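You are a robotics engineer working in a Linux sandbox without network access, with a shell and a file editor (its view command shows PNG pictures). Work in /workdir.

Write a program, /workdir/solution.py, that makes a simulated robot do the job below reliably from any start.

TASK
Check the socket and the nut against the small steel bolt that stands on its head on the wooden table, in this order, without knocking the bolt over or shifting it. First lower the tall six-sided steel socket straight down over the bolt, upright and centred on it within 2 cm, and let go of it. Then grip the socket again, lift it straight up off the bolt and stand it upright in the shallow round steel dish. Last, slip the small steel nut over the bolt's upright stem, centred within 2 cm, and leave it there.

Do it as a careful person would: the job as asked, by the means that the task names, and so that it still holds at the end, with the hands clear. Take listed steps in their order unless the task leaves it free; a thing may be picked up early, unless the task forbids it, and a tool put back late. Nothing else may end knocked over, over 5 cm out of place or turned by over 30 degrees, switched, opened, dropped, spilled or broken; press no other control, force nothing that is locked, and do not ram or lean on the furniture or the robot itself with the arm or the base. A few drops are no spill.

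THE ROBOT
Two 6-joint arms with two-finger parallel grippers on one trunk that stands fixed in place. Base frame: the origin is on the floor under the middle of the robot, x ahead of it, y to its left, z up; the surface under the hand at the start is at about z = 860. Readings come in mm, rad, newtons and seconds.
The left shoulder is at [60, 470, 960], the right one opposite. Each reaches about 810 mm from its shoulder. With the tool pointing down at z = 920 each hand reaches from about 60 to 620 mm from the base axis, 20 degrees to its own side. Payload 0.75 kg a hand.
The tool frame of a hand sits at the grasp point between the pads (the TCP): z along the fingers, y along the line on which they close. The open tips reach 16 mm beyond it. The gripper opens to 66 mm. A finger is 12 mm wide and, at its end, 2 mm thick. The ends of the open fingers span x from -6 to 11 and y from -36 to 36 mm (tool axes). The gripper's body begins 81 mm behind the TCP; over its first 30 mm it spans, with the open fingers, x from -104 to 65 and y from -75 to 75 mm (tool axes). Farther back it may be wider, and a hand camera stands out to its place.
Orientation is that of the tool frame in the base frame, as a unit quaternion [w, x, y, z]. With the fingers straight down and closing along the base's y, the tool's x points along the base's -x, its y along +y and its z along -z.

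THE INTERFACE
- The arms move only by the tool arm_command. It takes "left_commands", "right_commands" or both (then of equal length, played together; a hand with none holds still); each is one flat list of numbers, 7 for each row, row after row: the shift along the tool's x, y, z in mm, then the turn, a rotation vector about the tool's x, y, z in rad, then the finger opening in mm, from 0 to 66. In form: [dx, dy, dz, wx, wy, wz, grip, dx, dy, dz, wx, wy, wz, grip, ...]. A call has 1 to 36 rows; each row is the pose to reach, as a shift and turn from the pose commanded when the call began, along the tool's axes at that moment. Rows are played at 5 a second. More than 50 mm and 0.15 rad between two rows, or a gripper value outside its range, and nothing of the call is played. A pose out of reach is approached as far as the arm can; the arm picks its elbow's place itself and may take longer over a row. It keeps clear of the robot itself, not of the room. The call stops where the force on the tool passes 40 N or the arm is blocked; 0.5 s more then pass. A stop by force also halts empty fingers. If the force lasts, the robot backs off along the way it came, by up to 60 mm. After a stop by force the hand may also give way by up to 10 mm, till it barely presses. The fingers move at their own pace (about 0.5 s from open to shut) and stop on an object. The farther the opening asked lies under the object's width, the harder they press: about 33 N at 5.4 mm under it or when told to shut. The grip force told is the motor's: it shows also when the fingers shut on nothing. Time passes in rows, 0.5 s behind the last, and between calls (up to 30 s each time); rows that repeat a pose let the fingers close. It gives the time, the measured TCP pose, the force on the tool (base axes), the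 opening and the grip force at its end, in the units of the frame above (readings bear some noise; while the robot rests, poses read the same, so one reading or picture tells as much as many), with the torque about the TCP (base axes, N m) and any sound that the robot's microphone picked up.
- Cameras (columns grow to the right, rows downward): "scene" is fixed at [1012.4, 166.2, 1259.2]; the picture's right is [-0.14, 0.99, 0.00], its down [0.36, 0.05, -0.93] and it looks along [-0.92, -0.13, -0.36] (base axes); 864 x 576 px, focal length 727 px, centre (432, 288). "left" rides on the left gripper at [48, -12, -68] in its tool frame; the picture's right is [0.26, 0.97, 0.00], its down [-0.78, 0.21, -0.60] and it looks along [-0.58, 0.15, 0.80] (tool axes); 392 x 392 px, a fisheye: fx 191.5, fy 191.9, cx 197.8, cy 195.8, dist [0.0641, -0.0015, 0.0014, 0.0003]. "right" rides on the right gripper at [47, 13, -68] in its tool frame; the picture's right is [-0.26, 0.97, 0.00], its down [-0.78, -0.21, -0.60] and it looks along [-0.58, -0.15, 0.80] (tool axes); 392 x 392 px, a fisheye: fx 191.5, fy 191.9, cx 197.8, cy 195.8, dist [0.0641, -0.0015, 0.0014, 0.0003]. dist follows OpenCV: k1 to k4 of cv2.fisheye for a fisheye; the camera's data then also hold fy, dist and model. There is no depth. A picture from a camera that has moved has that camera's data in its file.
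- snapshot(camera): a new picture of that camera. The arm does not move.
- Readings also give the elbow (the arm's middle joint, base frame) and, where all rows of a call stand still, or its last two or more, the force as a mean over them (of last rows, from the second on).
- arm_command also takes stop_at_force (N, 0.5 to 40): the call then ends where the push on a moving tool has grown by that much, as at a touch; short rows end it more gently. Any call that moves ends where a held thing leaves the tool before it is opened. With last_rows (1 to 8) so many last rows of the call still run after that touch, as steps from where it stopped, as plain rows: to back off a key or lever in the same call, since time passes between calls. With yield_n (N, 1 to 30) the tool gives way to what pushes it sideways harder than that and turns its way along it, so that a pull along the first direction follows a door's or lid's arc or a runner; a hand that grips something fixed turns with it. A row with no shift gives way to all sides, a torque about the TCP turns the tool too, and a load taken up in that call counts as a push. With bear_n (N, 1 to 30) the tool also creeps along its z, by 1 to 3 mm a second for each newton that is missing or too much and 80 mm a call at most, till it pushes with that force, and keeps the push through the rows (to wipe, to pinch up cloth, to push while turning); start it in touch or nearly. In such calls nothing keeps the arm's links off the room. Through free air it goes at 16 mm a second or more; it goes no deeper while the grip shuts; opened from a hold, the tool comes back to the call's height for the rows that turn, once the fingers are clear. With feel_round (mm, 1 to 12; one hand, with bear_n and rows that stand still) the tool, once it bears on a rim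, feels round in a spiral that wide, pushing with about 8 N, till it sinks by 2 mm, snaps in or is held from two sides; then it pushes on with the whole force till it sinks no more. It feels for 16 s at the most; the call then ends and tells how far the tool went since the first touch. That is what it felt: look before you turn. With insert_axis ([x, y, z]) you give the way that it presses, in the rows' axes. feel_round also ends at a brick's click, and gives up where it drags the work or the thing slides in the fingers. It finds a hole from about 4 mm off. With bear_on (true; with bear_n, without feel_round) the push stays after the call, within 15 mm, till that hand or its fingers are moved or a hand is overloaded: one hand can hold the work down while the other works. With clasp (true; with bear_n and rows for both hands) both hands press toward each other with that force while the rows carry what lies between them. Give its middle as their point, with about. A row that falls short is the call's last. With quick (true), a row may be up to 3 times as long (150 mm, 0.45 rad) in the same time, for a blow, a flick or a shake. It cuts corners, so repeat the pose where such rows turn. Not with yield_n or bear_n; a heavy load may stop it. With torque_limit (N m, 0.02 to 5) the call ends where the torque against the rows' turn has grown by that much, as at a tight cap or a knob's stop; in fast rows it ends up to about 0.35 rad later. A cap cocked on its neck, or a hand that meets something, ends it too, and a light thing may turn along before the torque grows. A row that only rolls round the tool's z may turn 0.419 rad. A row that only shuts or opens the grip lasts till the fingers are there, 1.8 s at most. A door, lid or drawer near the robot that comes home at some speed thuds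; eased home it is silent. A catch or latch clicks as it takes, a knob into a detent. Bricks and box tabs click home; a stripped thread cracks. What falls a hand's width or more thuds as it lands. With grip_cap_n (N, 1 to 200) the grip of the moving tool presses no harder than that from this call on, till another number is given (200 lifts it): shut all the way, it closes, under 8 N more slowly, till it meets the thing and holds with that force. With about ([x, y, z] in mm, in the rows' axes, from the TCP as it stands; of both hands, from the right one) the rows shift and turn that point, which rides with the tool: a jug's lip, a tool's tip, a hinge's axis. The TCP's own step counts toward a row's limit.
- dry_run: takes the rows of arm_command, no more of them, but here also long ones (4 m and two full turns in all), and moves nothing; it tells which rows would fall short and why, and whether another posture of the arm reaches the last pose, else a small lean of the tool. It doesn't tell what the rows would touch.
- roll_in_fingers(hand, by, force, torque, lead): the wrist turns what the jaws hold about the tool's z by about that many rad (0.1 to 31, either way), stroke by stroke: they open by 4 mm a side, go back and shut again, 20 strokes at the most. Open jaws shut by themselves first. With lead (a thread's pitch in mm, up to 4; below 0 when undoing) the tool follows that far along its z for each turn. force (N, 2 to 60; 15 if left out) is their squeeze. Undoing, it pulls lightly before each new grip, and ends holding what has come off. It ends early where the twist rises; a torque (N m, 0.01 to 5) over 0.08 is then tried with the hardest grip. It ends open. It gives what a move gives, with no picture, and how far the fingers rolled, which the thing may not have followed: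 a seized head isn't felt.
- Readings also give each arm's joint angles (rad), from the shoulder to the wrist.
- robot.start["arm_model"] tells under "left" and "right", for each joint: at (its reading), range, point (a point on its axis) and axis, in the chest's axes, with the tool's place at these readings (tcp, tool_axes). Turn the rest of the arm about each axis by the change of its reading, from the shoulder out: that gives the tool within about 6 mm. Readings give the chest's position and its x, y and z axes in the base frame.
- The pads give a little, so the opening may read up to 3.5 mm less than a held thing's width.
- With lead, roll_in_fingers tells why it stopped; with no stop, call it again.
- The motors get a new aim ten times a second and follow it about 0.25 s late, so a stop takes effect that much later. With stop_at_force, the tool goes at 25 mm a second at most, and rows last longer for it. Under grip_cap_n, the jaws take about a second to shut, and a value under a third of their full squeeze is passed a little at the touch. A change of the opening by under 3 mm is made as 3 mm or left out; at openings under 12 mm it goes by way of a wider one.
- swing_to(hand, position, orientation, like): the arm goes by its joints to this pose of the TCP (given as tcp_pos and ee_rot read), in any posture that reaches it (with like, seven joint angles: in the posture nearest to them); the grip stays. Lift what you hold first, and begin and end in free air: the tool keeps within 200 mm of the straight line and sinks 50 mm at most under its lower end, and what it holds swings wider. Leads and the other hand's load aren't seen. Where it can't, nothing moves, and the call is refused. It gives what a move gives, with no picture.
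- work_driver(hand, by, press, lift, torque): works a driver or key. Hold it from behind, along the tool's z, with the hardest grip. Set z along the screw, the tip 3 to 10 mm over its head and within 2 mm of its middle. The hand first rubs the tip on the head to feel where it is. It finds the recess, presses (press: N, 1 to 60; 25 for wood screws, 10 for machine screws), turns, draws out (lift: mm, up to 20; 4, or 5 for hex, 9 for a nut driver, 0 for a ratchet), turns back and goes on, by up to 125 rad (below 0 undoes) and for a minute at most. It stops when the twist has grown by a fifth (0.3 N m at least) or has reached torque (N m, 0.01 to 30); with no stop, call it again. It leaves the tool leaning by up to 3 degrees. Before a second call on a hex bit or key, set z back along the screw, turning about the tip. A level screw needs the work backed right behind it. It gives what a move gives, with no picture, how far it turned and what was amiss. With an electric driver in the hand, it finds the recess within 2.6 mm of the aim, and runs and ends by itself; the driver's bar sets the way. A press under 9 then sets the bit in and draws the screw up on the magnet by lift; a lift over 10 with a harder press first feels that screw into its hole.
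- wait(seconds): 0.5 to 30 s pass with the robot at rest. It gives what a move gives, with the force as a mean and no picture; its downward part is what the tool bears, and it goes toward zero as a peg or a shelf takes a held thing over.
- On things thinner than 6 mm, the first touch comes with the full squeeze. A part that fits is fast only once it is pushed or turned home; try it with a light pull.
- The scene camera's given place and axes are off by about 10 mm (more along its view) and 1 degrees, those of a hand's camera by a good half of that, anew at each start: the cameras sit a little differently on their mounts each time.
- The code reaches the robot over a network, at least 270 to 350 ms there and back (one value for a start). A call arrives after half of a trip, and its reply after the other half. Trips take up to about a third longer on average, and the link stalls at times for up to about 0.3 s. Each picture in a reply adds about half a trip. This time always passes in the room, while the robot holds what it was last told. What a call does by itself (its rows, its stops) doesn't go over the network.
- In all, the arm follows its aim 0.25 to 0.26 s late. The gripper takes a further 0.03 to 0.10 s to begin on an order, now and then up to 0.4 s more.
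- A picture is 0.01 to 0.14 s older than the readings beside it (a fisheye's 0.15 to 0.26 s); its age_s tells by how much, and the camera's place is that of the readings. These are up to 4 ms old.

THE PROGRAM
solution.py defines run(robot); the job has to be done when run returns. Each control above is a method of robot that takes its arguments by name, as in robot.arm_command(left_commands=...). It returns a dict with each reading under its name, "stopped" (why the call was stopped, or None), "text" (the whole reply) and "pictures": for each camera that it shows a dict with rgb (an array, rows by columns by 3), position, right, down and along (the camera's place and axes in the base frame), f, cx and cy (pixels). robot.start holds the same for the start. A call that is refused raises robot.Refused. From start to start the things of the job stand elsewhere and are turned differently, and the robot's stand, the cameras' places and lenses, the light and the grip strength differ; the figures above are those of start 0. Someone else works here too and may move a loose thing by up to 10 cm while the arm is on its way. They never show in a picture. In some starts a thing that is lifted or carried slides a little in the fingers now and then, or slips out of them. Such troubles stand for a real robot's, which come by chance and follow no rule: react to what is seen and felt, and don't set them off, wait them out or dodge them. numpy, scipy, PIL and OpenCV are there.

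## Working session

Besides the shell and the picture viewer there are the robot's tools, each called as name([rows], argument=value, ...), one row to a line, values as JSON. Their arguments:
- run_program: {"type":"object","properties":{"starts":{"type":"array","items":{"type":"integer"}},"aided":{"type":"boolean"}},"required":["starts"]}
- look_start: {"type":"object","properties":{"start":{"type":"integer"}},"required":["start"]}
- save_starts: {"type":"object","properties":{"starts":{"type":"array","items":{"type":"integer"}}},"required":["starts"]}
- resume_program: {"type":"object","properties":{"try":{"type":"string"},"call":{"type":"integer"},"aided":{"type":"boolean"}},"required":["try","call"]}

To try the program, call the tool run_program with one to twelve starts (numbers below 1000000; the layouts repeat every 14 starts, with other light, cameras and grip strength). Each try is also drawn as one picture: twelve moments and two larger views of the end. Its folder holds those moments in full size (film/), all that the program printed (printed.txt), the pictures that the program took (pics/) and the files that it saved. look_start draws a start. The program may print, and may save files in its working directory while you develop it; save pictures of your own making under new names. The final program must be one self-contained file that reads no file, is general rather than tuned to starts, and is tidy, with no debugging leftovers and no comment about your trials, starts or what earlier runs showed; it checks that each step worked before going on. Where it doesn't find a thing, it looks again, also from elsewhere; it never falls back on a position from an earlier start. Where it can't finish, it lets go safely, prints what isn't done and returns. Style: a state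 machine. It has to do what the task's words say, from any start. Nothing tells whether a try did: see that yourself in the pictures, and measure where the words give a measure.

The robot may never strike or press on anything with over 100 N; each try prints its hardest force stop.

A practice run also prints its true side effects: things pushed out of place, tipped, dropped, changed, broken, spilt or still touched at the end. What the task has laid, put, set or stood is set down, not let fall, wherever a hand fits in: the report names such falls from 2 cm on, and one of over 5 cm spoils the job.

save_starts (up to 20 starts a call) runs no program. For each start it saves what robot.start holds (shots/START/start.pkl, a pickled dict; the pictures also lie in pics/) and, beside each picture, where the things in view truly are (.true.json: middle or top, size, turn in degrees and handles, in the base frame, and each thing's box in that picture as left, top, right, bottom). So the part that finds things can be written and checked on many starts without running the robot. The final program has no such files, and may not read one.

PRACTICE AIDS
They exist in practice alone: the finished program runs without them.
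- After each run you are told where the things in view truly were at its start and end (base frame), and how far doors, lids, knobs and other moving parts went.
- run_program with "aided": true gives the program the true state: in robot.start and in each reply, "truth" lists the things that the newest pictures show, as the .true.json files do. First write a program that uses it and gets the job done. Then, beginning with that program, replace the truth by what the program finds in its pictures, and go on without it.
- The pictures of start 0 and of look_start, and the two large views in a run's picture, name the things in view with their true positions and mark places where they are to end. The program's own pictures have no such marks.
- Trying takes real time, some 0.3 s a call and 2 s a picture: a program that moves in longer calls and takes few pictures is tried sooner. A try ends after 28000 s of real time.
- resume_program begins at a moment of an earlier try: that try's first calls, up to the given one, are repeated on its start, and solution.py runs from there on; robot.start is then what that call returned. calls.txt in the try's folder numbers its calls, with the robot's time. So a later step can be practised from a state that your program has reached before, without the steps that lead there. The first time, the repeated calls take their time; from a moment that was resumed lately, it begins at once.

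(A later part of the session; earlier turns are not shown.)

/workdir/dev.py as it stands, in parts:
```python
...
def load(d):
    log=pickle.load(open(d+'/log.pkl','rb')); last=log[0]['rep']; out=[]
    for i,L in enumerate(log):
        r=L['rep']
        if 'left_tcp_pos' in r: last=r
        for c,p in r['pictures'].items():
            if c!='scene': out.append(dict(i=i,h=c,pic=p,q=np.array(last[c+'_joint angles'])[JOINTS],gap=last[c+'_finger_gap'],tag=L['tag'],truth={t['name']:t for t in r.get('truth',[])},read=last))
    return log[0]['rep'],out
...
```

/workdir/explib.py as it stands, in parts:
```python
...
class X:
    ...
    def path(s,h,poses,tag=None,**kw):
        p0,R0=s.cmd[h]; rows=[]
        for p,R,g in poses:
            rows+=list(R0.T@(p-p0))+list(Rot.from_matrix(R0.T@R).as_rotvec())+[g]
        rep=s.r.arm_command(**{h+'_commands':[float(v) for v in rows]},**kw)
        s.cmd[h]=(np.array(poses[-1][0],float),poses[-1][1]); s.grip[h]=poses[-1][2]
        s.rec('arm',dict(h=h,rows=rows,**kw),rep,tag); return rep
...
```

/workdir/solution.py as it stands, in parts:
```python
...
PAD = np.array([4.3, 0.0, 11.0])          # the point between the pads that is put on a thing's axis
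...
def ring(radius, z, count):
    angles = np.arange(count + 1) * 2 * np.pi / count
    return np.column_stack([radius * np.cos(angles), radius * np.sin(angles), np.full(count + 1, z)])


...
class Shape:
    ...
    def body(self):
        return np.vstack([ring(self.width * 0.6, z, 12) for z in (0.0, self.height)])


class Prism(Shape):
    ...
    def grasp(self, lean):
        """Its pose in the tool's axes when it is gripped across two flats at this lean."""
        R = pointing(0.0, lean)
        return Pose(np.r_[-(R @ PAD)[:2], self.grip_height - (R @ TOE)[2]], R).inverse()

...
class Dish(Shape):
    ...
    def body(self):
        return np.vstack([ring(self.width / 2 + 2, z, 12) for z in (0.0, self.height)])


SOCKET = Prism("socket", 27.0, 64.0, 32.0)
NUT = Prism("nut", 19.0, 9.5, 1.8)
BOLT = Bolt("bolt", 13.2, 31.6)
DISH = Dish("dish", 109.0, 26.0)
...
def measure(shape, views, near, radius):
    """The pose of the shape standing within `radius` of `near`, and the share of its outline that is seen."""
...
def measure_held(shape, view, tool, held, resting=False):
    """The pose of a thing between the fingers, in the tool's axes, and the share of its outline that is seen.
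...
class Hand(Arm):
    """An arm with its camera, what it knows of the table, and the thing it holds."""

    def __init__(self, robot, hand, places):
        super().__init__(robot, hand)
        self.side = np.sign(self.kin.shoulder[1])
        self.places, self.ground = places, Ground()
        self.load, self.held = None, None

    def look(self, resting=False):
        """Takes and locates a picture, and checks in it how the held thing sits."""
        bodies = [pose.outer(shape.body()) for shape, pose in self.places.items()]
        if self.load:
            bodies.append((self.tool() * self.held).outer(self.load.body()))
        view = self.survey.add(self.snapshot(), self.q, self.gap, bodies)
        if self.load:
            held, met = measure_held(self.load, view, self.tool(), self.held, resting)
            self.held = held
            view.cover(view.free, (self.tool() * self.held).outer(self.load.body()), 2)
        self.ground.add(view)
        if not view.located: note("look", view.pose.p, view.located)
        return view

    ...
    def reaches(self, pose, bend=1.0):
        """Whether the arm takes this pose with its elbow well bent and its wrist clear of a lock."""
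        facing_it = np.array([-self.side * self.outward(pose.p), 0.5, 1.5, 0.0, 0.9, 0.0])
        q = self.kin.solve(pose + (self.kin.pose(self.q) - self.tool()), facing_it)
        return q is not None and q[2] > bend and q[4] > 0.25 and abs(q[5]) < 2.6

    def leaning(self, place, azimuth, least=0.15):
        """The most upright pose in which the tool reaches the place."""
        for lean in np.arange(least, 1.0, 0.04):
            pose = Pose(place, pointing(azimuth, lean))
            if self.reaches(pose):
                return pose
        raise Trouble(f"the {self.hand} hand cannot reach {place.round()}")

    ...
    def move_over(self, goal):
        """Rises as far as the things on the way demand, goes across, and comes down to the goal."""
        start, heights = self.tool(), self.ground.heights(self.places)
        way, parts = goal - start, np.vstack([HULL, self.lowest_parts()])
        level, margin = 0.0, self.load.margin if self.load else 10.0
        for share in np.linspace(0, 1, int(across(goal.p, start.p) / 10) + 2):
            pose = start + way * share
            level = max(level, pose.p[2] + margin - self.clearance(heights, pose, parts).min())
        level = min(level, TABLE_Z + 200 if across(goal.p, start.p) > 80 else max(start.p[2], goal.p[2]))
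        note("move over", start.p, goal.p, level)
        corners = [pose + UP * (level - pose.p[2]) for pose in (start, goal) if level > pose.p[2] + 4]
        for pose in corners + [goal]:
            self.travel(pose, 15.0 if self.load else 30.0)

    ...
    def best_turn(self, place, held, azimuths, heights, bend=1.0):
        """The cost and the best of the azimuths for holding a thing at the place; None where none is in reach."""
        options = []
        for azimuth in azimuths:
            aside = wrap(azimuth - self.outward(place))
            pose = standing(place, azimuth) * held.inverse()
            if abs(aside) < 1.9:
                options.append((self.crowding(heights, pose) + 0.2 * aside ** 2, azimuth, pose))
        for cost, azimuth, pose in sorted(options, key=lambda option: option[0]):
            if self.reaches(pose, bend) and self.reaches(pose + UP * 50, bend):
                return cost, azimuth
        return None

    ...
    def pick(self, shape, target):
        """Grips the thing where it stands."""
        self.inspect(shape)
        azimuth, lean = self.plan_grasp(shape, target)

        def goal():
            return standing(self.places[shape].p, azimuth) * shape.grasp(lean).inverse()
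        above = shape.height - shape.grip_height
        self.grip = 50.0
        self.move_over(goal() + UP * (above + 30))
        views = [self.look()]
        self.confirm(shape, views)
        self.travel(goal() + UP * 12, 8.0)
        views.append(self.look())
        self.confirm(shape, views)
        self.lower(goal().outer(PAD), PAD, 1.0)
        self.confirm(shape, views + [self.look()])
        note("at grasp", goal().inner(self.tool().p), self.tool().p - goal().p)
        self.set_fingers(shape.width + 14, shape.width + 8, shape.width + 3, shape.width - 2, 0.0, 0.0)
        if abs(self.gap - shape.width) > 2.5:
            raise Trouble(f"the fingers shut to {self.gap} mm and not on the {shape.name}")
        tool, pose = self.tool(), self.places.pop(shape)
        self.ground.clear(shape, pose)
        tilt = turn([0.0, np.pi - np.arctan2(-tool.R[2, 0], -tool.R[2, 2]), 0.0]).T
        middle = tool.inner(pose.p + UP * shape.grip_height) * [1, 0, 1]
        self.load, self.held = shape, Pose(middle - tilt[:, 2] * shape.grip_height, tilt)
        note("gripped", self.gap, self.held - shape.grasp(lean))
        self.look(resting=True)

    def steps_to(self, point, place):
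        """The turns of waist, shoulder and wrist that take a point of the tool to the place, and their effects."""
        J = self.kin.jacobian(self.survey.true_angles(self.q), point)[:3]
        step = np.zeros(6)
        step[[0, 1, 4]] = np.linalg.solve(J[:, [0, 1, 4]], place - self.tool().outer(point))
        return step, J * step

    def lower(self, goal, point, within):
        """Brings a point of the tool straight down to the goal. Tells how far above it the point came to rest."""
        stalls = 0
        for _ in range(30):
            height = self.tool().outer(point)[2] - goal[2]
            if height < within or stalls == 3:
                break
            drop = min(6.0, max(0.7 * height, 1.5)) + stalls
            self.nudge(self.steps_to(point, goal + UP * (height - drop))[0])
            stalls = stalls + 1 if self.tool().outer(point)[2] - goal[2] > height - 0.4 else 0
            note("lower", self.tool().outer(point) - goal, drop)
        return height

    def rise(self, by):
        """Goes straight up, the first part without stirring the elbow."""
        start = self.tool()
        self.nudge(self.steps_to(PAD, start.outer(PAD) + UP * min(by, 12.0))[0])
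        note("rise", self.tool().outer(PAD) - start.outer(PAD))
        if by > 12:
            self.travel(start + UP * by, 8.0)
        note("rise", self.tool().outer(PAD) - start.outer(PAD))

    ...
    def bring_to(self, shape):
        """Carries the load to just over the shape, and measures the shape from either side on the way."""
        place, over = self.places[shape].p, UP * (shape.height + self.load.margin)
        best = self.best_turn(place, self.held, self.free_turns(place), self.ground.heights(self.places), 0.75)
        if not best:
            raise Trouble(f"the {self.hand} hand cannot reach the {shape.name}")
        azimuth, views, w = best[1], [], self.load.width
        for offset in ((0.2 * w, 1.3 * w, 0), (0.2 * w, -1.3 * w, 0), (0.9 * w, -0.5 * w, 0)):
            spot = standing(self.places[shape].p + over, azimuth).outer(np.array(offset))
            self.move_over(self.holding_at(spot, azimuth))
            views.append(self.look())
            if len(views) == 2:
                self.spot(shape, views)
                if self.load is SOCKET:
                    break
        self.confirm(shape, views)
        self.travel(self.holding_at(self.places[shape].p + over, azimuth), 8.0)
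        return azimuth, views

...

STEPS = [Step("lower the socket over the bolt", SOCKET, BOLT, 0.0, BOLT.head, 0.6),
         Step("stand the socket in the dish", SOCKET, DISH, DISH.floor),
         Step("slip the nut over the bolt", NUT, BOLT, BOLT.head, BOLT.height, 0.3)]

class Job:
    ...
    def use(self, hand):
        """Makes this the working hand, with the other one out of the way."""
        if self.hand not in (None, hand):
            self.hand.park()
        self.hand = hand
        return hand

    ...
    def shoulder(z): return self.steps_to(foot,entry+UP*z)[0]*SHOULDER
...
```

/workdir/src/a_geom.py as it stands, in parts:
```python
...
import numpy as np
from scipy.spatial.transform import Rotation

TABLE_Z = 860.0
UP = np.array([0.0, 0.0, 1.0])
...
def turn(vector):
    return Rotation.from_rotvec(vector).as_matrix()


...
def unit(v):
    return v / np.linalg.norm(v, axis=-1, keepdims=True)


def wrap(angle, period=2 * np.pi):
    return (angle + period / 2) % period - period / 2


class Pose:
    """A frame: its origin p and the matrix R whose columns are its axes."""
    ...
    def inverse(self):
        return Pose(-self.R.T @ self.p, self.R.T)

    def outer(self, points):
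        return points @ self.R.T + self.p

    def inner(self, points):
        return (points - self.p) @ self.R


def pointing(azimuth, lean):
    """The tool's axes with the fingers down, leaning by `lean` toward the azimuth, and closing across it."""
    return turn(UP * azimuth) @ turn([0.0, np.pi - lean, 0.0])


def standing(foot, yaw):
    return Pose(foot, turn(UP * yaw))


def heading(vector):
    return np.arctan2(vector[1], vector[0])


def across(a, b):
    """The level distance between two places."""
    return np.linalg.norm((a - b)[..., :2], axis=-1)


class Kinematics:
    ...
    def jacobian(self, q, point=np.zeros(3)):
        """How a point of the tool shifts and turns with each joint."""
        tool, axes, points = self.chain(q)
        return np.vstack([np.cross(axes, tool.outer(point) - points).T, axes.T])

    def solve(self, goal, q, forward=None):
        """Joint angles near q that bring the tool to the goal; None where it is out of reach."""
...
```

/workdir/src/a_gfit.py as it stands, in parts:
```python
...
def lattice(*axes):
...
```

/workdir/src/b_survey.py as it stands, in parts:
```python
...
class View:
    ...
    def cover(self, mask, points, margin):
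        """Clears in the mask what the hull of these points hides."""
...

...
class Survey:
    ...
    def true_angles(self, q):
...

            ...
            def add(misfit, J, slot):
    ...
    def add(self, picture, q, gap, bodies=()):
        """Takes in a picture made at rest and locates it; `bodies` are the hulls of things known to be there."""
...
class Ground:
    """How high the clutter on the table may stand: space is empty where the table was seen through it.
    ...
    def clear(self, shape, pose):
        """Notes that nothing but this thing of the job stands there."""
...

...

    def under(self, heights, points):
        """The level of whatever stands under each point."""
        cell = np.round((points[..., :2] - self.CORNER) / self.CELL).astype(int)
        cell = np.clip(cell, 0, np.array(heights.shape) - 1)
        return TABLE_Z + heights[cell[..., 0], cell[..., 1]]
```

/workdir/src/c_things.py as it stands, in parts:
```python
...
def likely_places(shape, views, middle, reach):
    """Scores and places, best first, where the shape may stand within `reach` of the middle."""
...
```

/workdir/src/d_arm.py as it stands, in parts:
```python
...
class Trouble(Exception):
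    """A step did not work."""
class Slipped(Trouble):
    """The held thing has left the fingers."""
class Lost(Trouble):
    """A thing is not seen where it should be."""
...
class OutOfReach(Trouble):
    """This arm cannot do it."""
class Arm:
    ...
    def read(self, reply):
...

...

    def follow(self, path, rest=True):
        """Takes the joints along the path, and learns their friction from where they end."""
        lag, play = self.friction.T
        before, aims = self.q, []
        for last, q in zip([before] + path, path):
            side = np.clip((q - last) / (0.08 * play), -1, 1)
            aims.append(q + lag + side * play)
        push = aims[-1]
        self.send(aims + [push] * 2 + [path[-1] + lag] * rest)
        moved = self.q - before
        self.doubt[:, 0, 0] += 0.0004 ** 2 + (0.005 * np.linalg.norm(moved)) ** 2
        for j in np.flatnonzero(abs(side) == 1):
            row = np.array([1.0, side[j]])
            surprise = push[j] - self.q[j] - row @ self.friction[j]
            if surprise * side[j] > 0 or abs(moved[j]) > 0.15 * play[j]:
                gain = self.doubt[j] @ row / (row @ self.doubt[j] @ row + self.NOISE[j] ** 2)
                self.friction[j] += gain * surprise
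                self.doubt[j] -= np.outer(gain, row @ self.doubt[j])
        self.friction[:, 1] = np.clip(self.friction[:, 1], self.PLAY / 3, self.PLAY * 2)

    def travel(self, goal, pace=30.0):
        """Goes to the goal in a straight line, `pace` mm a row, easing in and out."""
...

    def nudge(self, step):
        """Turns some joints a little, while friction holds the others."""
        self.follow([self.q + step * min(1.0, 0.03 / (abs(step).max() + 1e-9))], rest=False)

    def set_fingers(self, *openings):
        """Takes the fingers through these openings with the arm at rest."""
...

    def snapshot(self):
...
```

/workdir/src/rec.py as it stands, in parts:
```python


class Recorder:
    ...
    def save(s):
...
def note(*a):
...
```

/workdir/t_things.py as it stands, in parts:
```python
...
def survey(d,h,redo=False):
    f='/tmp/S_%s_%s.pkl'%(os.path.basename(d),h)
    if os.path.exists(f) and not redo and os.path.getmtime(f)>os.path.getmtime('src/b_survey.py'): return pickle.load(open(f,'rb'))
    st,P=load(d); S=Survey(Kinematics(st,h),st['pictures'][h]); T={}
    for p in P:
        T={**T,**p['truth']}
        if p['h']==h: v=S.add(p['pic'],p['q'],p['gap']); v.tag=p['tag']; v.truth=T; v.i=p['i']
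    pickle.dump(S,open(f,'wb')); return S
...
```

```bash
cd /workdir && python - <<'EOF'
s=open('src/b_survey.py').read()
s=s.replace('''    def under(self''','''    def open_spot(self, heights, near):
        """The nearest place on the table with room around it."""
        table = self.empty[:, 0].reshape(heights.shape) & (heights == 0)
        room = cv2.distanceTransform(table.astype(np.uint8), cv2.DIST_L2, 5).ravel() * self.CELL
        return self.points[np.argmin(across(self.points[:, 0], near) + 10 * np.maximum(45 - room, 0)), 0]

    def under(self''')
open('src/b_survey.py','w').write(s)
s=open('src/d_arm.py').read()
s=s.replace('''    def follow(self, path, rest=True):
        """Takes the joints along the path, and learns their friction from where they end."""''','''    def follow(self, path, rest=True, free=True):
        """Takes the joints along the path. In free air it learns their friction from where they end."""''')
s=s.replace("for j in np.flatnonzero(abs(side) == 1):","for j in np.flatnonzero(free & (abs(side) == 1)):")
s=s.replace('''    def nudge(self, step):''','''    def nudge(self, step, free=True):''').replace("(abs(step).max() + 1e-9))], rest=False)","(abs(step).max() + 1e-9))], False, free)")
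open('src/d_arm.py','w').write(s)
EOF
cat > src/e_hand.py <<'EOF'


# ---------------------------------------------------------------- looking, gripping and setting down

def slab(x, y, z):
    return lattice(np.linspace(-x[0], x[1], 2 + int(sum(x) / 20)), np.linspace(-y, y, 3 + int(y / 10)), [z])


# The undersides of the finger roots, their rail, the camera and the motor housing, in the tool's axes.
HULL = np.vstack([slab((25, 28), 50, -45), slab((20, 20), 75, -81), slab((-42, 66), 26, -64), slab((104, -50), 28, -105)])
SHOULDER, SIDEWAYS = np.array([0, 1, 0, 0, 0, 0]), np.array([1, 0, 0, 0, 1, 0])       # which joints are to move
OPEN = 50.0


def hull(opening):
    return np.vstack([HULL, slab((6, 11), opening / 2 + 3, 14), slab((14, 18), opening / 2 + 17, -20)])


def flats(pose):
    """The six azimuths that are square to the sides of a six-sided thing."""
    return heading(pose.R[:, 0]) + np.arange(6) * np.pi / 3


class Hand(Arm):
    """An arm with its camera, what it knows of the table, and the thing it holds."""

    def __init__(self, robot, hand, places):
        super().__init__(robot, hand)
        self.side = np.sign(self.kin.shoulder[1])
        self.places, self.ground = places, Ground()
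        self.load = self.held = self.gripped = None          # the thing, its pose in the hand now and at first

    def play(self, rows):
        super().play(rows)
        if self.load and self.gap < self.load.width - 5:
            raise Slipped(f"the {self.load.name} has left the fingers")

    # ------------------------------------------------------------ getting about

    def outward(self, place):
        return heading(place - self.kin.shoulder)

    def reaches(self, pose, bend=1.0):
        """Whether the arm takes this pose with its elbow well bent and its wrist clear of a lock."""
        facing_it = np.array([-self.side * self.outward(pose.p), 0.5, 1.5, 0.0, 0.9, 0.0])
        q = self.kin.solve(pose + (self.kin.pose(self.q) - self.tool()), facing_it)
        return q is not None and q[2] > bend and q[4] > 0.25 and abs(q[5]) < 2.6

    def leaning(self, place, azimuth):
        """The most upright pose in which the tool reaches the place."""
        for lean in np.arange(0.15, 1.0, 0.04):
            pose = Pose(place, pointing(azimuth, lean))
            if self.reaches(pose):
                return pose
        raise OutOfReach(f"the {self.hand} hand cannot reach {place.round()}")

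    def clearance(self, heights, pose, parts):
        points = pose.outer(parts)
        return points[:, 2] - self.ground.under(heights, points)

    def safe_level(self, heights, pose):
        """How low the tool may be, over this place, with the hand and its load clear of everything."""
        parts, margin = hull(self.gap), 12.0
        if self.load:
            parts, margin = np.vstack([parts, self.held.outer(ring(self.load.radius, 0.0, 8))]), self.load.margin
        return min(pose.p[2] + margin - self.clearance(heights, pose, parts).min(), TABLE_Z + 200)

    def move_over(self, goal):
        """Goes to the goal over whatever stands on the way. A load is carried no higher than it needs to be."""
        start, heights = self.tool(), self.ground.heights(self.places)
        way, far = goal - start, across(goal.p, start.p) > 80
        count = int(across(goal.p, start.p) / 10 + np.linalg.norm(way[3:]) / 0.15) + 2
        poses = [start + way * share for share in np.linspace(0, 1, count)]
        levels = maximum_filter1d([self.safe_level(heights, pose) for pose in poses], 3)
        if self.load and far:
            levels = levels.min() + np.ceil((levels - levels.min() - 2) / 8) * 8
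            steps = np.flatnonzero(np.diff(levels))
            corners = [(0, levels[0])] + [(i + (levels[i] > levels[i + 1]), levels[i + k]) for i in steps for k in (0, 1)]
            corners.append((-1, levels[-1]))
        else:
            level = levels.max() if far else min(levels.max(), max(start.p[2], goal.p[2]))
            corners = [(i, level) for i in (0, -1) if level > poses[i].p[2]]
        note("move over", start.p, goal.p, [(int(i), round(z - 860)) for i, z in corners])
        for i, level in corners:
            corner = poses[i] + UP * (level - poses[i].p[2])
            if min(np.linalg.norm(corner.p - end.p) for end in (self.tool(), goal)) > 4:
                self.travel(corner, 12.0 if self.load else 30.0)
        self.travel(goal, 12.0 if self.load else 30.0)

    def parked(self):
        return Pose([200.0, 330 * self.side, TABLE_Z + 270], pointing(-0.8 * self.side, 0.2))

    def steps_to(self, point, place):
        """The turns of waist, shoulder and wrist that take a point of the tool to the place, and their effects."""
        J = self.kin.jacobian(self.survey.true_angles(self.q), point)[:3]
        step = np.zeros(6)
        step[[0, 1, 4]] = np.linalg.solve(J[:, [0, 1, 4]], place - self.tool().outer(point))
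        return step, J * step

    def lower(self, goal, point, within):
        """Brings a point of the tool straight down to the goal. Tells how far above it the point came to rest."""
        stalls, height = 0, self.tool().outer(point)[2] - goal[2]
        for _ in range(30):
            if height < within or stalls == 3:
                break
            drop = min(6.0, max(0.7 * height, 1.5)) + 1.5 * stalls
            self.nudge(self.steps_to(point, goal + UP * (height - drop))[0], free=stalls == 0)
            before, height = height, self.tool().outer(point)[2] - goal[2]
            stalls = stalls + 1 if height > before - 0.4 else 0
            note("lower", self.tool().outer(point) - goal, drop)
        return height

    def rise(self, by):
        """Goes straight up, the first part without stirring the elbow."""
        start = self.tool()
        self.nudge(self.steps_to(PAD, start.outer(PAD) + UP * min(by, 12.0))[0])
        if self.tool().p[2] < start.p[2] + by - 3:
            self.travel(start + UP * by, 8.0 if self.load else 15.0)
        note("rise", self.tool().outer(PAD) - start.outer(PAD))

    # ------------------------------------------------------------ looking

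    def look(self, resting=False):
        """Takes and locates a picture, and checks in it how the held thing sits."""
        bodies = [pose.outer(shape.body()) for shape, pose in self.places.items()]
        if self.load:
            bodies.append(self.carried().outer(self.load.body()))
        view = self.survey.add(self.snapshot(), self.q, self.gap, bodies)
        if self.load:
            self.held = measure_held(self.load, view, self.tool(), self.held, resting)
            view.cover(view.free, self.carried().outer(self.load.body()), 2)
        self.ground.add(view)
        note("look", view.pose.p, view.located)
        return view

    def survey_table(self, again):
        """Looks over this arm's side of the table from above, from other places each time again."""
        views = [self.look()] if across(self.tool().p, self.parked().p) < 50 else []
        for x, y, height in ((290, 200, 230), (290, 110, 210), (310, 10, 210), (420, 30, 210), (440, 150, 210)):
            place = np.array([x + 35 * again, (y - 20 * again) * self.side, TABLE_Z + height])
            self.travel(self.leaning(place, self.outward(place) + (0.5 - 0.45 * again) * self.side))
            views.append(self.look())
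        return views

    def confirm(self, shape, views):
        """Measures a thing anew at its known place, where the latest of the views must show it."""
        place = self.places[shape].p
        pose, met = measure(shape, views, place, 3.0)
        latest = measure(shape, views[-1:], pose.p, 0.0)[1] if views[1:] else met
        note("confirm", shape.name, len(views), pose.p, pose.p - place, met, latest)
        if min(met, latest + 0.1) < 0.5:
            raise Lost(shape)
        self.places[shape] = pose
        return pose

    def spot(self, shape, views):
        """Searches the views for a thing, at its last known place and as far as it may have been moved."""
        near, found = self.places.pop(shape).p, []
        for place in [near] + [place for _, place in likely_places(shape, views, near, 130.0)[:4]]:
            in_dish = DISH in self.places and across(place, self.places[DISH].p) < DISH.radius
            found.append(measure(shape, views, np.r_[place[:2], TABLE_Z + DISH.floor * in_dish], 4.5))
        pose, met = max(found, key=lambda result: result[1])
        note("spot", shape.name, pose.p, pose.p - near, np.array([m for _, m in found]), np.array([across(p.p, pose.p) for p, _ in found]).round())
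        if met < 0.6:
            raise Lost(shape)
        self.places[shape] = pose
        self.ground.clear(shape, pose)

    def inspect(self, shape):
        """Looks at a thing from two sides with the empty hand."""
        place = self.places[shape].p
        azimuth, views = self.outward(place), []
        for aside in (25.0, -25.0):
            pose = self.leaning(standing(place, azimuth).outer(np.array([-10.0, aside, shape.height / 2 + 100])), azimuth)
            lift = max(self.safe_level(self.ground.heights(self.places), pose) - pose.p[2], 0.0)
            self.move_over(self.leaning(pose.p + UP * lift, azimuth))
            views.append(self.look())
        self.spot(shape, views)

    # ------------------------------------------------------------ choosing how to hold a thing

    def any_turn(self, place):
        return self.outward(place) + np.arange(-1.5, 1.6, 0.25)

    def heights_without(self, *shapes):
        return self.ground.heights({shape: pose for shape, pose in self.places.items() if shape not in shapes})

    def best_turn(self, place, held, azimuths, heights, bend=1.0):
        """The cost and the best of the azimuths for holding a thing at the place; None where none is in reach."""
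        options, parts = [], hull(OPEN)
        for azimuth in azimuths:
            aside = wrap(azimuth - self.outward(place))
            pose = standing(place, azimuth) * held.inverse()
            if abs(aside) < 1.9:
                points = pose.outer(parts)
                tops = self.ground.under(heights, points) - TABLE_Z
                risk = np.clip(1.25 - (points[:, 2] - TABLE_Z) / (tops + 1), 0, 0.6) * (tops > 0)
                options.append((0.5 * risk.sum() + 0.2 * aside ** 2, azimuth, pose))
        for cost, azimuth, pose in sorted(options, key=lambda option: option[0]):
            if self.reaches(pose, bend) and self.reaches(pose + UP * 50, bend):
                return cost, azimuth
        return None

    def plan_grasp(self, shape, target, turns):
        """The azimuth and lean at which a thing is best taken, so that it can go on the target at one of the turns."""
        pose, plans, heights = self.places[shape], [], self.heights_without(shape, target)
        for lean in np.arange(0.2, 0.95, 0.05):
            if plans and lean > min(plans)[0]:
                break
            put = self.best_turn(self.places[target].p, shape.grasp(lean), turns, heights)
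            take = put and self.best_turn(pose.p, shape.grasp(lean), flats(pose), heights)
            if take:
                plans.append((lean + put[0] + take[0], take[1], lean))
        if not plans:
            raise OutOfReach(f"the {self.hand} hand cannot take the {shape.name} to the {target.name}")
        note("plan", shape.name, min(plans), wrap(min(plans)[1] - self.outward(pose.p)))
        return min(plans)[1:]

    # ------------------------------------------------------------ handling

    def pick(self, shape, azimuth, lean):
        """Grips a thing where it stands, looking at it again on the way down."""
        def goal():
            return standing(self.places[shape].p, azimuth) * shape.grasp(lean).inverse()
        self.grip = OPEN
        self.move_over(goal() + UP * (shape.height - shape.grip_height + 30))
        views = [self.look()]
        azimuth += wrap(flats(self.confirm(shape, views))[0] - azimuth, np.pi / 3)
        self.travel(goal() + UP * 12, 8.0)
        views.append(self.look())
        self.confirm(shape, views)
        self.lower(goal().outer(PAD), PAD, 1.0)
        self.confirm(shape, views + [self.look()])
        note("at grasp", goal().inner(self.tool().p), self.tool().p - goal().p)
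        self.set_fingers(*shape.width + np.array([14.0, 8.0, 3.0, -2.0]), 0.0, 0.0)
        if abs(self.gap - shape.width) > 2.5:
            raise Trouble(f"the fingers shut to {self.gap} mm and not on the {shape.name}")
        tool, pose = self.tool(), self.places.pop(shape)
        tilt = turn([0.0, np.pi - np.arctan2(-tool.R[2, 0], -tool.R[2, 2]), 0.0]).T
        middle = tool.inner(pose.p + UP * shape.grip_height) * [1, 0, 1]
        self.load, self.held = shape, Pose(middle - tilt[:, 2] * shape.grip_height, tilt)
        self.look(resting=True)
        self.gripped = self.held
        note("gripped", self.gap, self.held - shape.grasp(lean))

    def carried(self):
        return self.tool() * self.held

    def holding_at(self, foot, azimuth):
        return standing(foot, azimuth) * self.held.inverse()

    def look_holding(self):
        """Takes a picture, and objects if the load has slid too far to go on with it."""
        view, moved = self.look(), self.held - self.gripped
        if np.linalg.norm(moved[:3]) > 0.02 * self.load.height ** 1.5 or np.linalg.norm(moved[3:]) > 0.15:
            raise Trouble(f"the {self.load.name} has slid in the fingers")
        return view

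    def lift_clear(self):
        """Raises the load straight up till it is clear of whatever stands under it."""
        foot = self.carried().p
        under = [pose.p[2] + shape.height for shape, pose in self.places.items() if across(pose.p, foot) < shape.radius + 15]
        by = max(under + [TABLE_Z]) + self.load.margin - foot[2]
        if by > 2:
            self.rise(by)

    def bring_to(self, shape, turns):
        """Carries the load to just over a thing, and measures that from either side on the way.
        Gives the azimuth, one of the turns, and the views."""
        place, over = self.places[shape].p, UP * (shape.height + self.load.margin)
        best = self.best_turn(place, self.held, turns, self.heights_without(shape), 0.75)
        if not best:
            raise OutOfReach(f"the {self.hand} hand cannot reach the {shape.name}")
        azimuth, views, width = best[1], [], self.load.width
        back = (self.carried().p - place) * [1, 1, 0]
        if np.linalg.norm(back) > shape.radius + 95:
            short = self.holding_at(place + unit(back) * (shape.radius + 65), azimuth)
            self.move_over(short + UP * (self.safe_level(self.ground.heights(self.places), short) - short.p[2]))
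            self.look_holding()
        side = np.copysign(1.3, standing(place, azimuth).inner(self.carried().p)[1])
        for offset in ((0.2, side, 0), (0.2, -side, 0), (0.9, -0.4 * side, 0))[:2 + (self.load is NUT)]:
            self.move_over(self.holding_at(standing(place + over, azimuth).outer(width * np.array(offset)), azimuth))
            views.append(self.look_holding())
        self.confirm(shape, views)
        return azimuth, views

    def thread(self, entry, within, dips):
        """Lines the load's foot up over the entry and dips it by the shoulder alone, so that no other joint stirs.
        Where it meets the rim, it tries again a little to one side. Tells if it went in."""
        foot, tried, delays, short = self.held.p, 0, 0, 0
        for _ in range(10 * dips):
            aim = entry + within * min(tried // 2, 2) * np.array([np.cos(2.4 * tried), np.sin(2.4 * tried), 0.0])
            step, effects = self.steps_to(foot, aim)
            height, off = self.tool().outer(foot)[2] - entry[2], effects[:2] * SIDEWAYS
            if height < -1.8:
                return True
            if tried == dips:
                break
            if height < 1.0:
                self.nudge(self.steps_to(foot, entry + UP * (2.5 + delays))[0] * SHOULDER)
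                delays = delays + 1 if self.tool().outer(foot)[2] < entry[2] + 1 else 0
            elif height > 6.0 or np.linalg.norm(off.sum(1)) > within * (1 + delays / 4):
                sinking = self.steps_to(foot, entry + UP * 3)[0] * SHOULDER * (height > 6.0)
                self.nudge(step * (np.linalg.norm(off, axis=0) > within / 2) + sinking)
                delays += 1
            else:
                self.nudge(self.steps_to(foot, entry - UP * (3 + short))[0] * SHOULDER, free=False)
                short = min(short + 1, 4) if self.tool().outer(foot)[2] > entry[2] + 1 else short
                tried, delays = tried + 1, 0
                note("dip", (self.carried().inner(entry) * -1), np.degrees(wrap(flats(self.carried())[0] - flats(self.places[BOLT])[0], np.pi / 3)))
        return False

    def release(self):
        shape = self.load
        self.places[shape] = self.carried()
        self.load = None
        self.set_fingers(*shape.width + np.array([-4.0, -1.0, 2.5, 6.0, 12.0, 20.0, 20.0]))
        self.rise(50)

    def put_aside(self):
        """Stands the load on the nearest open patch of the table."""
        self.look()
        self.lift_clear()
        heights = self.ground.heights(self.places)
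        spot = self.ground.open_spot(heights, self.carried().p)
        azimuth = heading(self.carried().R[:, 0])
        azimuth = (self.best_turn(spot, self.held, [azimuth], heights, 0.75)
                   or self.best_turn(spot, self.held, self.any_turn(spot), heights, 0.6) or (0, azimuth))[1]
        self.move_over(self.holding_at(spot + UP * self.load.margin, azimuth))
        self.lower(spot, self.held.p, 0.5)
        self.release()

    def back_off(self):
        """Opens the empty fingers and takes them straight up, clear of the things of the job."""
        self.set_fingers(OPEN, OPEN)
        if self.tool().p[2] < TABLE_Z + 95:
            self.rise(TABLE_Z + 105 - self.tool().p[2])
EOF
cat > src/f_job.py <<'EOF'


# ---------------------------------------------------------------- the job

class Step:
    """Puts a thing on a target, to rest at `level`. At the height `entry` the two must line up within `fit`,
    and where the fit is close, with their six sides parallel."""

    def __init__(self, words, thing, target, level, entry=None, fit=None):
        self.words, self.thing, self.target, self.level, self.entry, self.fit = words, thing, target, level, entry, fit
        self.close = fit is not None and fit < 0.5


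STEPS = [Step("lower the socket over the bolt", SOCKET, BOLT, 0.0, BOLT.head, 0.7),
         Step("stand the socket in the dish", SOCKET, DISH, DISH.floor),
         Step("slip the nut over the bolt", NUT, BOLT, BOLT.head, BOLT.height, 0.25)]
THINGS = (DISH, SOCKET, NUT, BOLT)
MOST_TROUBLES, MOST_SURVEYS = 14, 4


class Job:
    """The state machine. Each state does its part, checks it and returns the next state;
    a Trouble raised in any of them leads to `recover`."""

    def __init__(self, robot):
        self.places, self.guesses, self.to_do = {}, {}, list(STEPS)
        self.hands = [Hand(robot, hand, self.places) for hand in ("right", "left")]
        self.hand = self.unable = self.azimuth = self.views = None
        self.surveys = self.troubles = self.misses = 0

    @property
    def step(self):
        return self.to_do[0]

    def use(self, hand):
        """Makes this the working hand, with the other one out of the way."""
        if self.hand not in (None, hand):
            self.hand.move_over(self.hand.parked())
        self.hand = hand
        return hand

    def turns(self):
        """The azimuths at which the thing may go on its target."""
        target = self.places[self.step.target]
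        return flats(target) if self.step.close else self.hand.any_turn(target.p)

    def begin(self):
        for hand in self.hands:
            hand.travel(hand.parked())
        return self.survey

    def survey(self):
        """Looks over the whole table, and lists where each missing thing may be."""
        if self.surveys == MOST_SURVEYS:
            return self.finish
        found = {shape: [] for shape in THINGS if shape not in self.places}
        for hand in self.hands:
            self.use(hand)
            if self.surveys:
                hand.move_over(hand.parked())
            views = hand.survey_table(self.surveys % 3)
            for shape in found:
                found[shape] += likely_places(shape, views, np.array([450.0, 60 * hand.side]), 290.0)
        self.surveys += 1
        for shape in found:
            guesses = self.guesses[shape] = []
            taken = [(other.radius + 25, pose.p) for other, pose in self.places.items() if shape is BOLT]
            for _, place in sorted(found[shape], key=lambda guess: -guess[0]):
                if all(across(place, other) > room for room, other in taken) and len(guesses) < 3:
                    guesses.append(place)
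                    taken.append((30.0, place))
            note("guesses", shape.name, np.array(guesses)[:, :2].round().tolist())
            self.next_guess(shape)
        return self.find

    def next_guess(self, shape):
        if shape not in self.places and self.guesses[shape]:
            self.places[shape] = standing(self.guesses[shape].pop(0), 0.0)
        return shape in self.places

    def find(self):
        """Chooses the hand for the step, and has it look closely at the target and the thing."""
        thing, target = self.step.thing, self.step.target
        if not (self.next_guess(thing) and self.next_guess(target)):
            return self.survey
        ends = np.array([self.places[thing].p, self.places[target].p])
        hand = self.use(min(self.hands, key=lambda h: across(ends, h.kin.shoulder).max()
                            - 30 * (h is self.hand) + 500 * (h is self.unable)))
        if not (thing is SOCKET and target is BOLT and across(*ends) < SOCKET.radius):
            hand.inspect(target)
        hand.inspect(thing)
        return self.take

    def take(self):
        hand, step = self.hand, self.step
        hand.pick(step.thing, *hand.plan_grasp(step.thing, step.target, self.turns()))
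        hand.lift_clear()
        hand.look_holding()
        return self.bring

    def bring(self):
        self.azimuth, self.views = self.hand.bring_to(self.step.target, self.turns())
        return self.line_up

    def line_up(self):
        """Centres the thing over the target, and gets it past the place where the two must fit."""
        hand, step = self.hand, self.step
        target = self.places[step.target]
        if step.close:
            twist = np.radians((0, 3, -3, 0, 6, -6)[self.misses % 6])
            self.azimuth += wrap(flats(target)[0] - self.azimuth, np.pi / 3) + twist
        over = step.target.height + step.thing.margin
        for height in (over,) if step.close else (over, step.level + 13):
            hand.travel(hand.holding_at(target.p + UP * height, self.azimuth), 6.0)
            hand.look_holding()
            target = hand.confirm(step.target, self.views)
        if step.entry is None or hand.thread(target.p + UP * step.entry, step.fit, 8 if step.close else 3):
            return self.set_down
        self.misses += 1
        hand.lift_clear()
        if self.misses % 3 == 0:
            raise Trouble(f"the {step.thing.name} does not go over the {step.target.name}")
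        return self.bring

    def set_down(self):
        hand, step = self.hand, self.step
        if hand.lower(self.places[step.target].p + UP * step.level, hand.held.p, 0.8) > 3:
            hand.look()
            if hand.lower(self.places[step.target].p + UP * step.level, hand.held.p, 0.8) > 3:
                raise Trouble(f"the {step.thing.name} does not come to rest on the {step.target.name}")
        hand.release()
        return self.verify

    def verify(self):
        """Checks in a new picture that the thing stands upright where it belongs."""
        hand, step = self.hand, self.step
        target = self.places[step.target].p
        self.places[step.thing].p[2] = target[2] + step.level
        off = across(hand.confirm(step.thing, [hand.look()]).p, target)
        if off > (25 if step.target is DISH else 6):
            raise Trouble(f"the {step.thing.name} stands {off:.0f} mm off the {step.target.name}")
        print(f"Done: {step.words} ({off:.1f} mm off centre).")
        self.to_do.pop(0)
        self.unable, self.misses = None, 0
        return self.find if self.to_do else self.finish

    def recover(self):
        """Frees the hand, so that the step can begin again."""
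        hand = self.hand
        if hand.load:
            hand.put_aside()
        hand.back_off()
        return self.find if self.guesses else self.survey

    def finish(self):
        hand = self.hand
        if hand.load:
            hand.lower(np.r_[hand.carried().p[:2], TABLE_Z], hand.held.p, 0.5)
            hand.release()
        hand.back_off()
        hand.move_over(hand.parked())

    def after(self, trouble):
        """The state that follows a trouble."""
        print(f"Trouble: {trouble}.")
        self.hand = hand = self.hand or self.hands[0]
        note("TROUBLE", trouble, hand.tool().p)
        self.troubles += 1
        if isinstance(trouble, Slipped) and hand.load:
            self.places[hand.load] = standing(np.r_[hand.carried().p[:2], TABLE_Z], 0.0)
            hand.load = None
        if isinstance(trouble, OutOfReach):
            self.unable = hand
        if self.troubles > MOST_TROUBLES + 2:
            return None
        return self.recover if self.troubles < MOST_TROUBLES else self.finish

    def run(self):
        state = self.begin
        while state:
            note_state(self, state)
            try:
                state = state()
            except Trouble as trouble:
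                state = self.after(trouble)
        for step in self.to_do:
            print(f"Not done: {step.words}.")


def run(robot):
    Job(robot).run()
EOF
sed -i 's/^from scipy.spatial.transform import Rotation/from scipy.ndimage import maximum_filter1d\nfrom scipy.spatial.transform import Rotation/' src/a_geom.py
cat >> src/rec.py <<'EOF'
NAMES={SOCKET:'deep plug socket',NUT:'nut',BOLT:'bolt',DISH:'parts dish'}
def note_state(job,state):
    r=job.hands[0].robot; r.tag=state.__name__
    note('==',state.__name__,len(r.log),job.hand and job.hand.hand,[(k[:4],[int(c) for c in t['centre']],t['tilt']) for k,t in r.known.items() if k in NAMES.values()])
EOF
cat > src/z_dev.py <<'EOF'


def run(robot):
    robot = Recorder(robot)
    try: Job(robot).run()
    finally: robot.save()
EOF
cat > build.sh <<'EOF'
# sh build.sh -> dev build (logs); sh build.sh final -> clean build
if [ "$1" = final ]; then cat src/0_head.py src/a_geom.py src/a_gfit.py src/b_survey.py src/c_*.py src/d_arm.py src/e_hand.py src/f_job.py | grep -vE '^ *note(_state)?\(' > solution.py
else cat src/a_geom.py src/a_gfit.py src/b_survey.py src/c_*.py src/d_arm.py src/rec.py src/e_hand.py src/f_job.py src/z_dev.py > solution.py; fi
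python -c "import ast;ast.parse(open('solution.py').read())"
EOF
sh build.sh
```

```text
(no output)
```

run_program(starts=[1,2], aided=true)

```text
start 1: the program ran to its end; ended at 655 s after 316 calls; force stops 0; side effects: none; picture: runs/023_start1/film.png
truly, at the start (base frame, mm): deep plug socket middle [290.0, 157.0, 892.0], turned -98.0 degrees; bolt middle [343.0, 87.0, 876.0], turned -98.0 degrees; parts dish middle [474.0, 79.0, 873.0], turned 16.0 degrees; nut middle [300.0, -4.0, 865.0], turned -152.0 degrees; mixing cup middle [300.0, -200.0, 911.0], turned -90.0 degrees; two-cycle oil bottle cap middle [500.0, -200.0, 1004.0], turned -90.0 degrees; shop rag middle [302.0, -272.0, 865.0], its own corners [[343.0, -258.0, 861.0], [337.0, -255.0, 862.0], [327.0, -253.0, 861.0], [333.0, -223.0, 865.0]], 33% lying open; two-cycle oil bottle middle [500.0, -200.0, 935.0], turned -90.0 degrees; stir stick middle [240.0, -330.0, 863.0], turned -90.0 degrees; coolant overflow tank middle [610.0, -80.0, 920.0], turned -90.0 degrees; coolant bottle cap middle [560.0, -310.0, 1004.0], turned -90.0 degrees; mixing fuel bottle cap middle [450.0, -410.0, 1004.0], turned -90.0 degrees; coolant bottle middle [560.0, -310.0, 935.0], turned -90.0 degrees; mixing fuel bottle middle [450.0, -410.0, 935.0], turned -90.0 degrees
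truly, at the end (base frame, mm): deep plug socket middle [474.0, 79.0, 896.0], turned -103.0 degrees; bolt middle [343.0, 88.0, 876.0], turned -96.0 degrees; parts dish middle [474.0, 79.0, 873.0], turned 16.0 degrees; nut middle [343.0, 88.0, 871.0], turned -96.0 degrees; stir stick middle [240.0, -330.0, 863.0], turned -90.0 degrees; mixing cup middle [300.0, -200.0, 911.0], turned -90.0 degrees; mixing fuel bottle cap middle [450.0, -410.0, 1004.0], turned -90.0 degrees; shop rag middle [302.0, -272.0, 865.0], its own corners [[343.0, -258.0, 861.0], [337.0, -255.0, 862.0], [327.0, -253.0, 861.0], [333.0, -223.0, 865.0]], 33% lying open; mixing fuel bottle middle [450.0, -410.0, 935.0], turned -90.0 degrees; two-cycle oil bottle cap middle [500.0, -200.0, 1004.0], turned -90.0 degrees; coolant bottle cap middle [560.0, -310.0, 1004.0], turned -90.0 degrees; two-cycle oil bottle middle [500.0, -200.0, 935.0], turned -90.0 degrees; coolant bottle middle [560.0, -310.0, 935.0], turned -90.0 degrees
Done: lower the socket over the bolt (1.2 mm off centre).
Done: stand the socket in the dish (0.1 mm off centre).
Trouble: the nut is not seen where it was expected.
Trouble: the nut is not seen where it was expected.
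Trouble: the bolt is not seen where it was expected.
Trouble: the bolt is not seen where it was expected.
Trouble: the right hand cannot reach [ 278.  204. 1060.].
Trouble: the left hand cannot reach [ 480. -187.  976.].
Trouble: the right hand cannot reach [ 278.  204. 1060.].
Trouble: the left hand cannot reach [ 599. -177.  976.].
Trouble: the bolt is not seen where it was expected.
Trouble: the bolt is not seen where it was expected.
Trouble: the bolt is not seen where it was expected.
Trouble: the bolt is not seen where it was expected.
Trouble: the bolt is not seen where it was expected.
Trouble: the nut is not seen where it was expected.
Not done: slip the nut over the bolt.

start 2: the program ran to its end; ended at 593 s after 273 calls; force stops 0; side effects: plug socket tipped; picture: runs/023_start2/film.png
truly, at the start (base frame, mm): deep plug socket middle [240.0, 59.0, 892.0], turned -17.0 degrees; bolt middle [358.0, 15.0, 876.0], turned -158.0 degrees; parts dish middle [454.0, -20.0, 873.0], turned 99.0 degrees; nut middle [341.0, -211.0, 865.0], turned -177.0 degrees; two-cycle oil bottle cap middle [500.0, -300.0, 1004.0], turned -90.0 degrees; mixing cup middle [300.0, -300.0, 911.0], turned -90.0 degrees; two-cycle oil bottle middle [500.0, -300.0, 935.0], turned -90.0 degrees; shop rag middle [302.0, -372.0, 865.0], its own corners [[342.0, -358.0, 861.0], [337.0, -355.0, 862.0], [327.0, -353.0, 861.0], [333.0, -323.0, 865.0]], 33% lying open; coolant bottle cap middle [560.0, -410.0, 1004.0], turned -90.0 degrees; coolant overflow tank middle [610.0, -180.0, 920.0], turned -90.0 degrees; mixing fuel bottle cap middle [450.0, -510.0, 1004.0], turned -90.0 degrees; coolant bottle middle [560.0, -410.0, 935.0], turned -90.0 degrees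; stir stick middle [240.0, -430.0, 863.0], turned -90.0 degrees; mixing fuel bottle middle [450.0, -510.0, 935.0], turned -90.0 degrees; rubber stamp middle [620.0, 200.0, 899.0], turned 180.0 degrees; service card middle [600.0, 300.0, 861.0], turned 180.0 degrees
truly, at the end (base frame, mm): deep plug socket middle [278.0, -42.0, 874.0], turned -154.0 degrees; bolt middle [358.0, 15.0, 876.0], turned -158.0 degrees; parts dish middle [454.0, -20.0, 873.0], turned 99.0 degrees; nut middle [341.0, -211.0, 865.0], turned -177.0 degrees; mixing cup middle [300.0, -300.0, 911.0], turned -90.0 degrees; shop rag middle [302.0, -372.0, 865.0], its own corners [[342.0, -358.0, 861.0], [337.0, -355.0, 862.0], [327.0, -353.0, 861.0], [333.0, -323.0, 865.0]], 33% lying open; stir stick middle [240.0, -430.0, 863.0], turned -90.0 degrees; two-cycle oil bottle cap middle [500.0, -300.0, 1004.0], turned -90.0 degrees; mixing fuel bottle cap middle [450.0, -510.0, 1004.0], turned -90.0 degrees; two-cycle oil bottle middle [500.0, -300.0, 935.0], turned -90.0 degrees; mixing fuel bottle middle [450.0, -510.0, 935.0], turned -90.0 degrees; coolant bottle cap middle [560.0, -410.0, 1004.0], turned -90.0 degrees; coolant bottle middle [560.0, -410.0, 935.0], turned -90.0 degrees
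Trouble: the socket has slid in the fingers.
Trouble: the bolt is not seen where it was expected.
Trouble: the bolt is not seen where it was expected.
Trouble: the bolt is not seen where it was expected.
Trouble: the bolt is not seen where it was expected.
Trouble: the bolt is not seen where it was expected.
Trouble: the bolt is not seen where it was expected.
Trouble: the left arm stopped in row 7 (left hand): the held thing left the tool; the commanded pose is now the measured one.
Trouble: the socket is not seen where it was expected.
Trouble: the socket is not seen where it was expected.
Trouble: the socket is not seen where it was expected.
Trouble: the socket is not seen where it was expected.
Trouble: the socket is not seen where it was expected.
Trouble: the socket is not seen where it was expected.
Not done: lower the socket over the bolt.
Not done: stand the socket in the dish.
Not done: slip the nut over the bolt.
```

```bash
cd /workdir && grep -E '^(==|spot|confirm|dip|TROUBLE|guess|plan)' runs/023_start1/notes.txt | sed 's/\[(.*//' | cut -c1-150 | sed -n '1,200p' | awk '/TROUBLE/{n++} n<2' | tail -42
```

```text
== verify 71 left 
confirm socket 1 [345.28  81.61 860.  ] [-0.08 -0.25  0.  ] 0.92 0.92
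== find 72 left 
spot dish [475.95  74.48 860.  ] [4.45 4.98 0.  ] [0.75 0.75 0.17 0.16 0.08] [  0.   0. 139.  28. 130.]
spot socket [345.35  81.43 860.  ] [ 0.07 -0.18  0.  ] [0.91 0.91 0.12 0.25 0.17] [  0.   0.  91. 103. 104.]
== take 82 left 
plan socket [1.01 5.34 0.3 ] -0.0
confirm socket 1 [345.32  81.5  860.  ] [-0.03  0.07  0.  ] 0.86 0.86
confirm socket 2 [345.33  81.46 860.  ] [ 0.   -0.04  0.  ] 0.91 0.96
confirm socket 3 [345.39  81.47 860.  ] [0.07 0.01 0.  ] 0.92 0.93
== bring 96 left 
confirm dish 2 [475.82  74.31 860.  ] [-0.13 -0.17  0.  ] 0.9 0.79
== line_up 103 left 
confirm dish 2 [475.83  74.32 860.  ] [0.01 0.   0.  ] 0.9 0.79
confirm dish 2 [475.85  74.33 860.  ] [0.03 0.01 0.  ] 0.9 0.79
== set_down 107 left 
== verify 113 left 
confirm socket 1 [475.8   74.24 864.  ] [-0.13 -0.35  0.  ] 0.93 0.93
== find 114 left 
spot bolt [345.29  82.58 860.  ] [ 0.45 -0.18  0.  ] [0.65 0.65 0.35 0.5  0.36] [ 0.  0. 81. 93. 60.]
spot nut [301.54  -7.98 860.  ] [4.51 0.99 0.  ] [0.93 0.93 0.23 0.17 0.  ] [  0.   0. 112.  99. 106.]
== take 122 left 
plan nut [0.27 4.67 0.2 ] -0.51
confirm nut 1 [301.82  -7.99 860.  ] [ 0.28 -0.01  0.  ] 0.73 0.73
confirm nut 2 [301.89  -7.99 860.  ] [0.07 0.   0.  ] 0.8 0.87
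confirm nut 3 [301.79  -7.94 860.  ] [-0.1   0.04  0.  ] 0.87 0.83
== bring 133 left 
confirm bolt 3 [345.41  82.82 860.  ] [0.11 0.24 0.  ] 0.81 0.75
== line_up 140 left 
confirm bolt 3 [345.4   82.85 860.  ] [-0.01  0.03  0.  ] 0.81 0.75
dip [ 0.17 -0.34  0.04] 0.53
dip [ 0.4  -0.06 -0.07] 0.8
dip [ 0.07 -0.69 -0.2 ] 0.97
dip [-0.19  0.49 -1.97] 0.9
== set_down 163 left 
== verify 171 left 
confirm nut 1 [345.03  83.33 866.5 ] [-0.1  -0.56  0.  ] 0.48 0.48
TROUBLE the nut is not seen where it was expected [348.17  80.13 936.83]
== recover 172 left 
== find 175 left 
spot bolt [345.12  83.52 860.  ] [-0.28  0.67  0.  ] [0.61 0.59 0.28 0.28 0.3 ] [ 0.  0. 80. 60. 73.]
spot nut [347.61  83.24 860.  ] [ 2.48 -0.65 -6.5 ] [0.39 0.17 0.25 0.33 0.08] [  0. 107. 126. 135. 117.]
```

```bash
cd /workdir && grep -E '^(==|spot|confirm|dip|TROUBLE|guess|plan|held)' runs/023_start2/notes.txt | sed "s/('part.*//" | cut -c1-170 | awk '/TROUBLE/{n++} n<3' | tail -32; grep -B6 'left the tool' runs/023_start2/notes.txt | cut -c1-170
```

```text
== begin 1 None [('deep', [240, 59, 892], 0), ('bolt', [358, 15, 876], 0), 
== survey 3 None [('deep', [240, 59, 892], 0), ('bolt', [358, 15, 876], 0), 
guesses dish [[450.0, -22.0], [326.0, -332.0], [352.0, -276.0]]
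guesses socket [[236.0, 58.0], [602.0, -365.0], [591.0, 360.0]]
guesses nut [[338.0, -212.0], [625.0, 180.0], [190.0, 236.0]]
guesses bolt [[355.0, 11.0], [601.0, -225.0], [306.0, -285.0]]
== find 26 left [('deep', [240, 59, 892], 0), ('bolt', [358, 15, 876], 0), 
spot bolt [346.79  10.86 860.  ] [-7.97  0.1   0.  ] [0.52 0.73 0.28 0.17 0.4 ] [  2.   0.  95.  88. 127.]
spot socket [228.49  56.16 860.  ] [-7.93 -2.25  0.  ] [0.43 0.89 0.08 0.5  0.47] [  8.   0. 127. 139. 127.]
== take 35 left [('deep', [240, 59, 892], 0), ('bolt', [358, 15, 876], 0), 
plan socket [0.22 4.93 0.2 ] -0.17
confirm socket 1 [228.57  55.79 860.  ] [ 0.08 -0.37  0.  ] 1.0 1.0
confirm socket 2 [228.61  55.69 860.  ] [ 0.04 -0.11  0.  ] 1.0 1.0
confirm socket 3 [228.7   55.61 860.  ] [ 0.09 -0.07  0.  ] 1.0 1.0
held socket [1.2  0.23 0.   1.19 1.35 3.46] 1.0
held socket [-0.01  0.04 -0.04  1.11  2.93  4.58] 0.96
== bring 48 left [('deep', [241, 58, 905], 2), ('bolt', [358, 15, 876], 0), 
held socket [  0.4    0.22 -14.64   0.88 -29.61  -3.57] 0.72
TROUBLE the socket has slid in the fingers [276.41  36.35 922.14]
== recover 50 left [('deep', [285, 43, 893], 1), ('bolt', [358, 15, 876], 0), 
held socket [ 0.01  0.03  0.07  0.81 -1.23  0.54] 0.76
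== find 64 left [('deep', [279, 47, 892], 0), ('bolt', [358, 15, 876], 0), 
spot bolt [346.3   11.04 860.  ] [-0.49  0.17  0.  ] [0.57 0.59 0.42 0.47 0.34] [  0.   0.  88. 162.  87.]
TROUBLE the bolt is not seen where it was expected [321.11   4.9  974.14]
== recover 68 left [('deep', [279, 47, 892], 0), ('bolt', [358, 15, 876], 0), 
== find 69 left [('deep', [279, 47, 892], 0), ('bolt', [358, 15, 876], 0), 
spot bolt [ 574.31 -162.98  860.  ] [-26.45  62.26   0.  ] [0.32 0.5  0.25 0.31 0.27] [ 68.   0.  57.  19. 138.]
gripped 27.0 [ -1.13   0.34  -0.57  -1.87 -16.12 -26.64]
rise [-0.68  0.01 12.69]
held socket [-0.01 -0.08  0.01 -3.01 -1.63 -5.7 ] 0.76
look [209.29  84.01 987.35] True
== bring 170 left [('deep', [279, 48, 905], 0), ('bolt', [358, 15, 876], 0), ('part', [454, -20, 873], 0), ('nut', [341, -211, 865], 0)]
move over [268.6   43.45 921.75] [326.18 -19.86 954.84] [(0, 63), (3, 63), (3, 95), (-1, 95)]
TROUBLE the left arm stopped in row 7 (left hand): the held thing left the tool; the commanded pose is now the measured one [324.25 -16.35 954.59]
```

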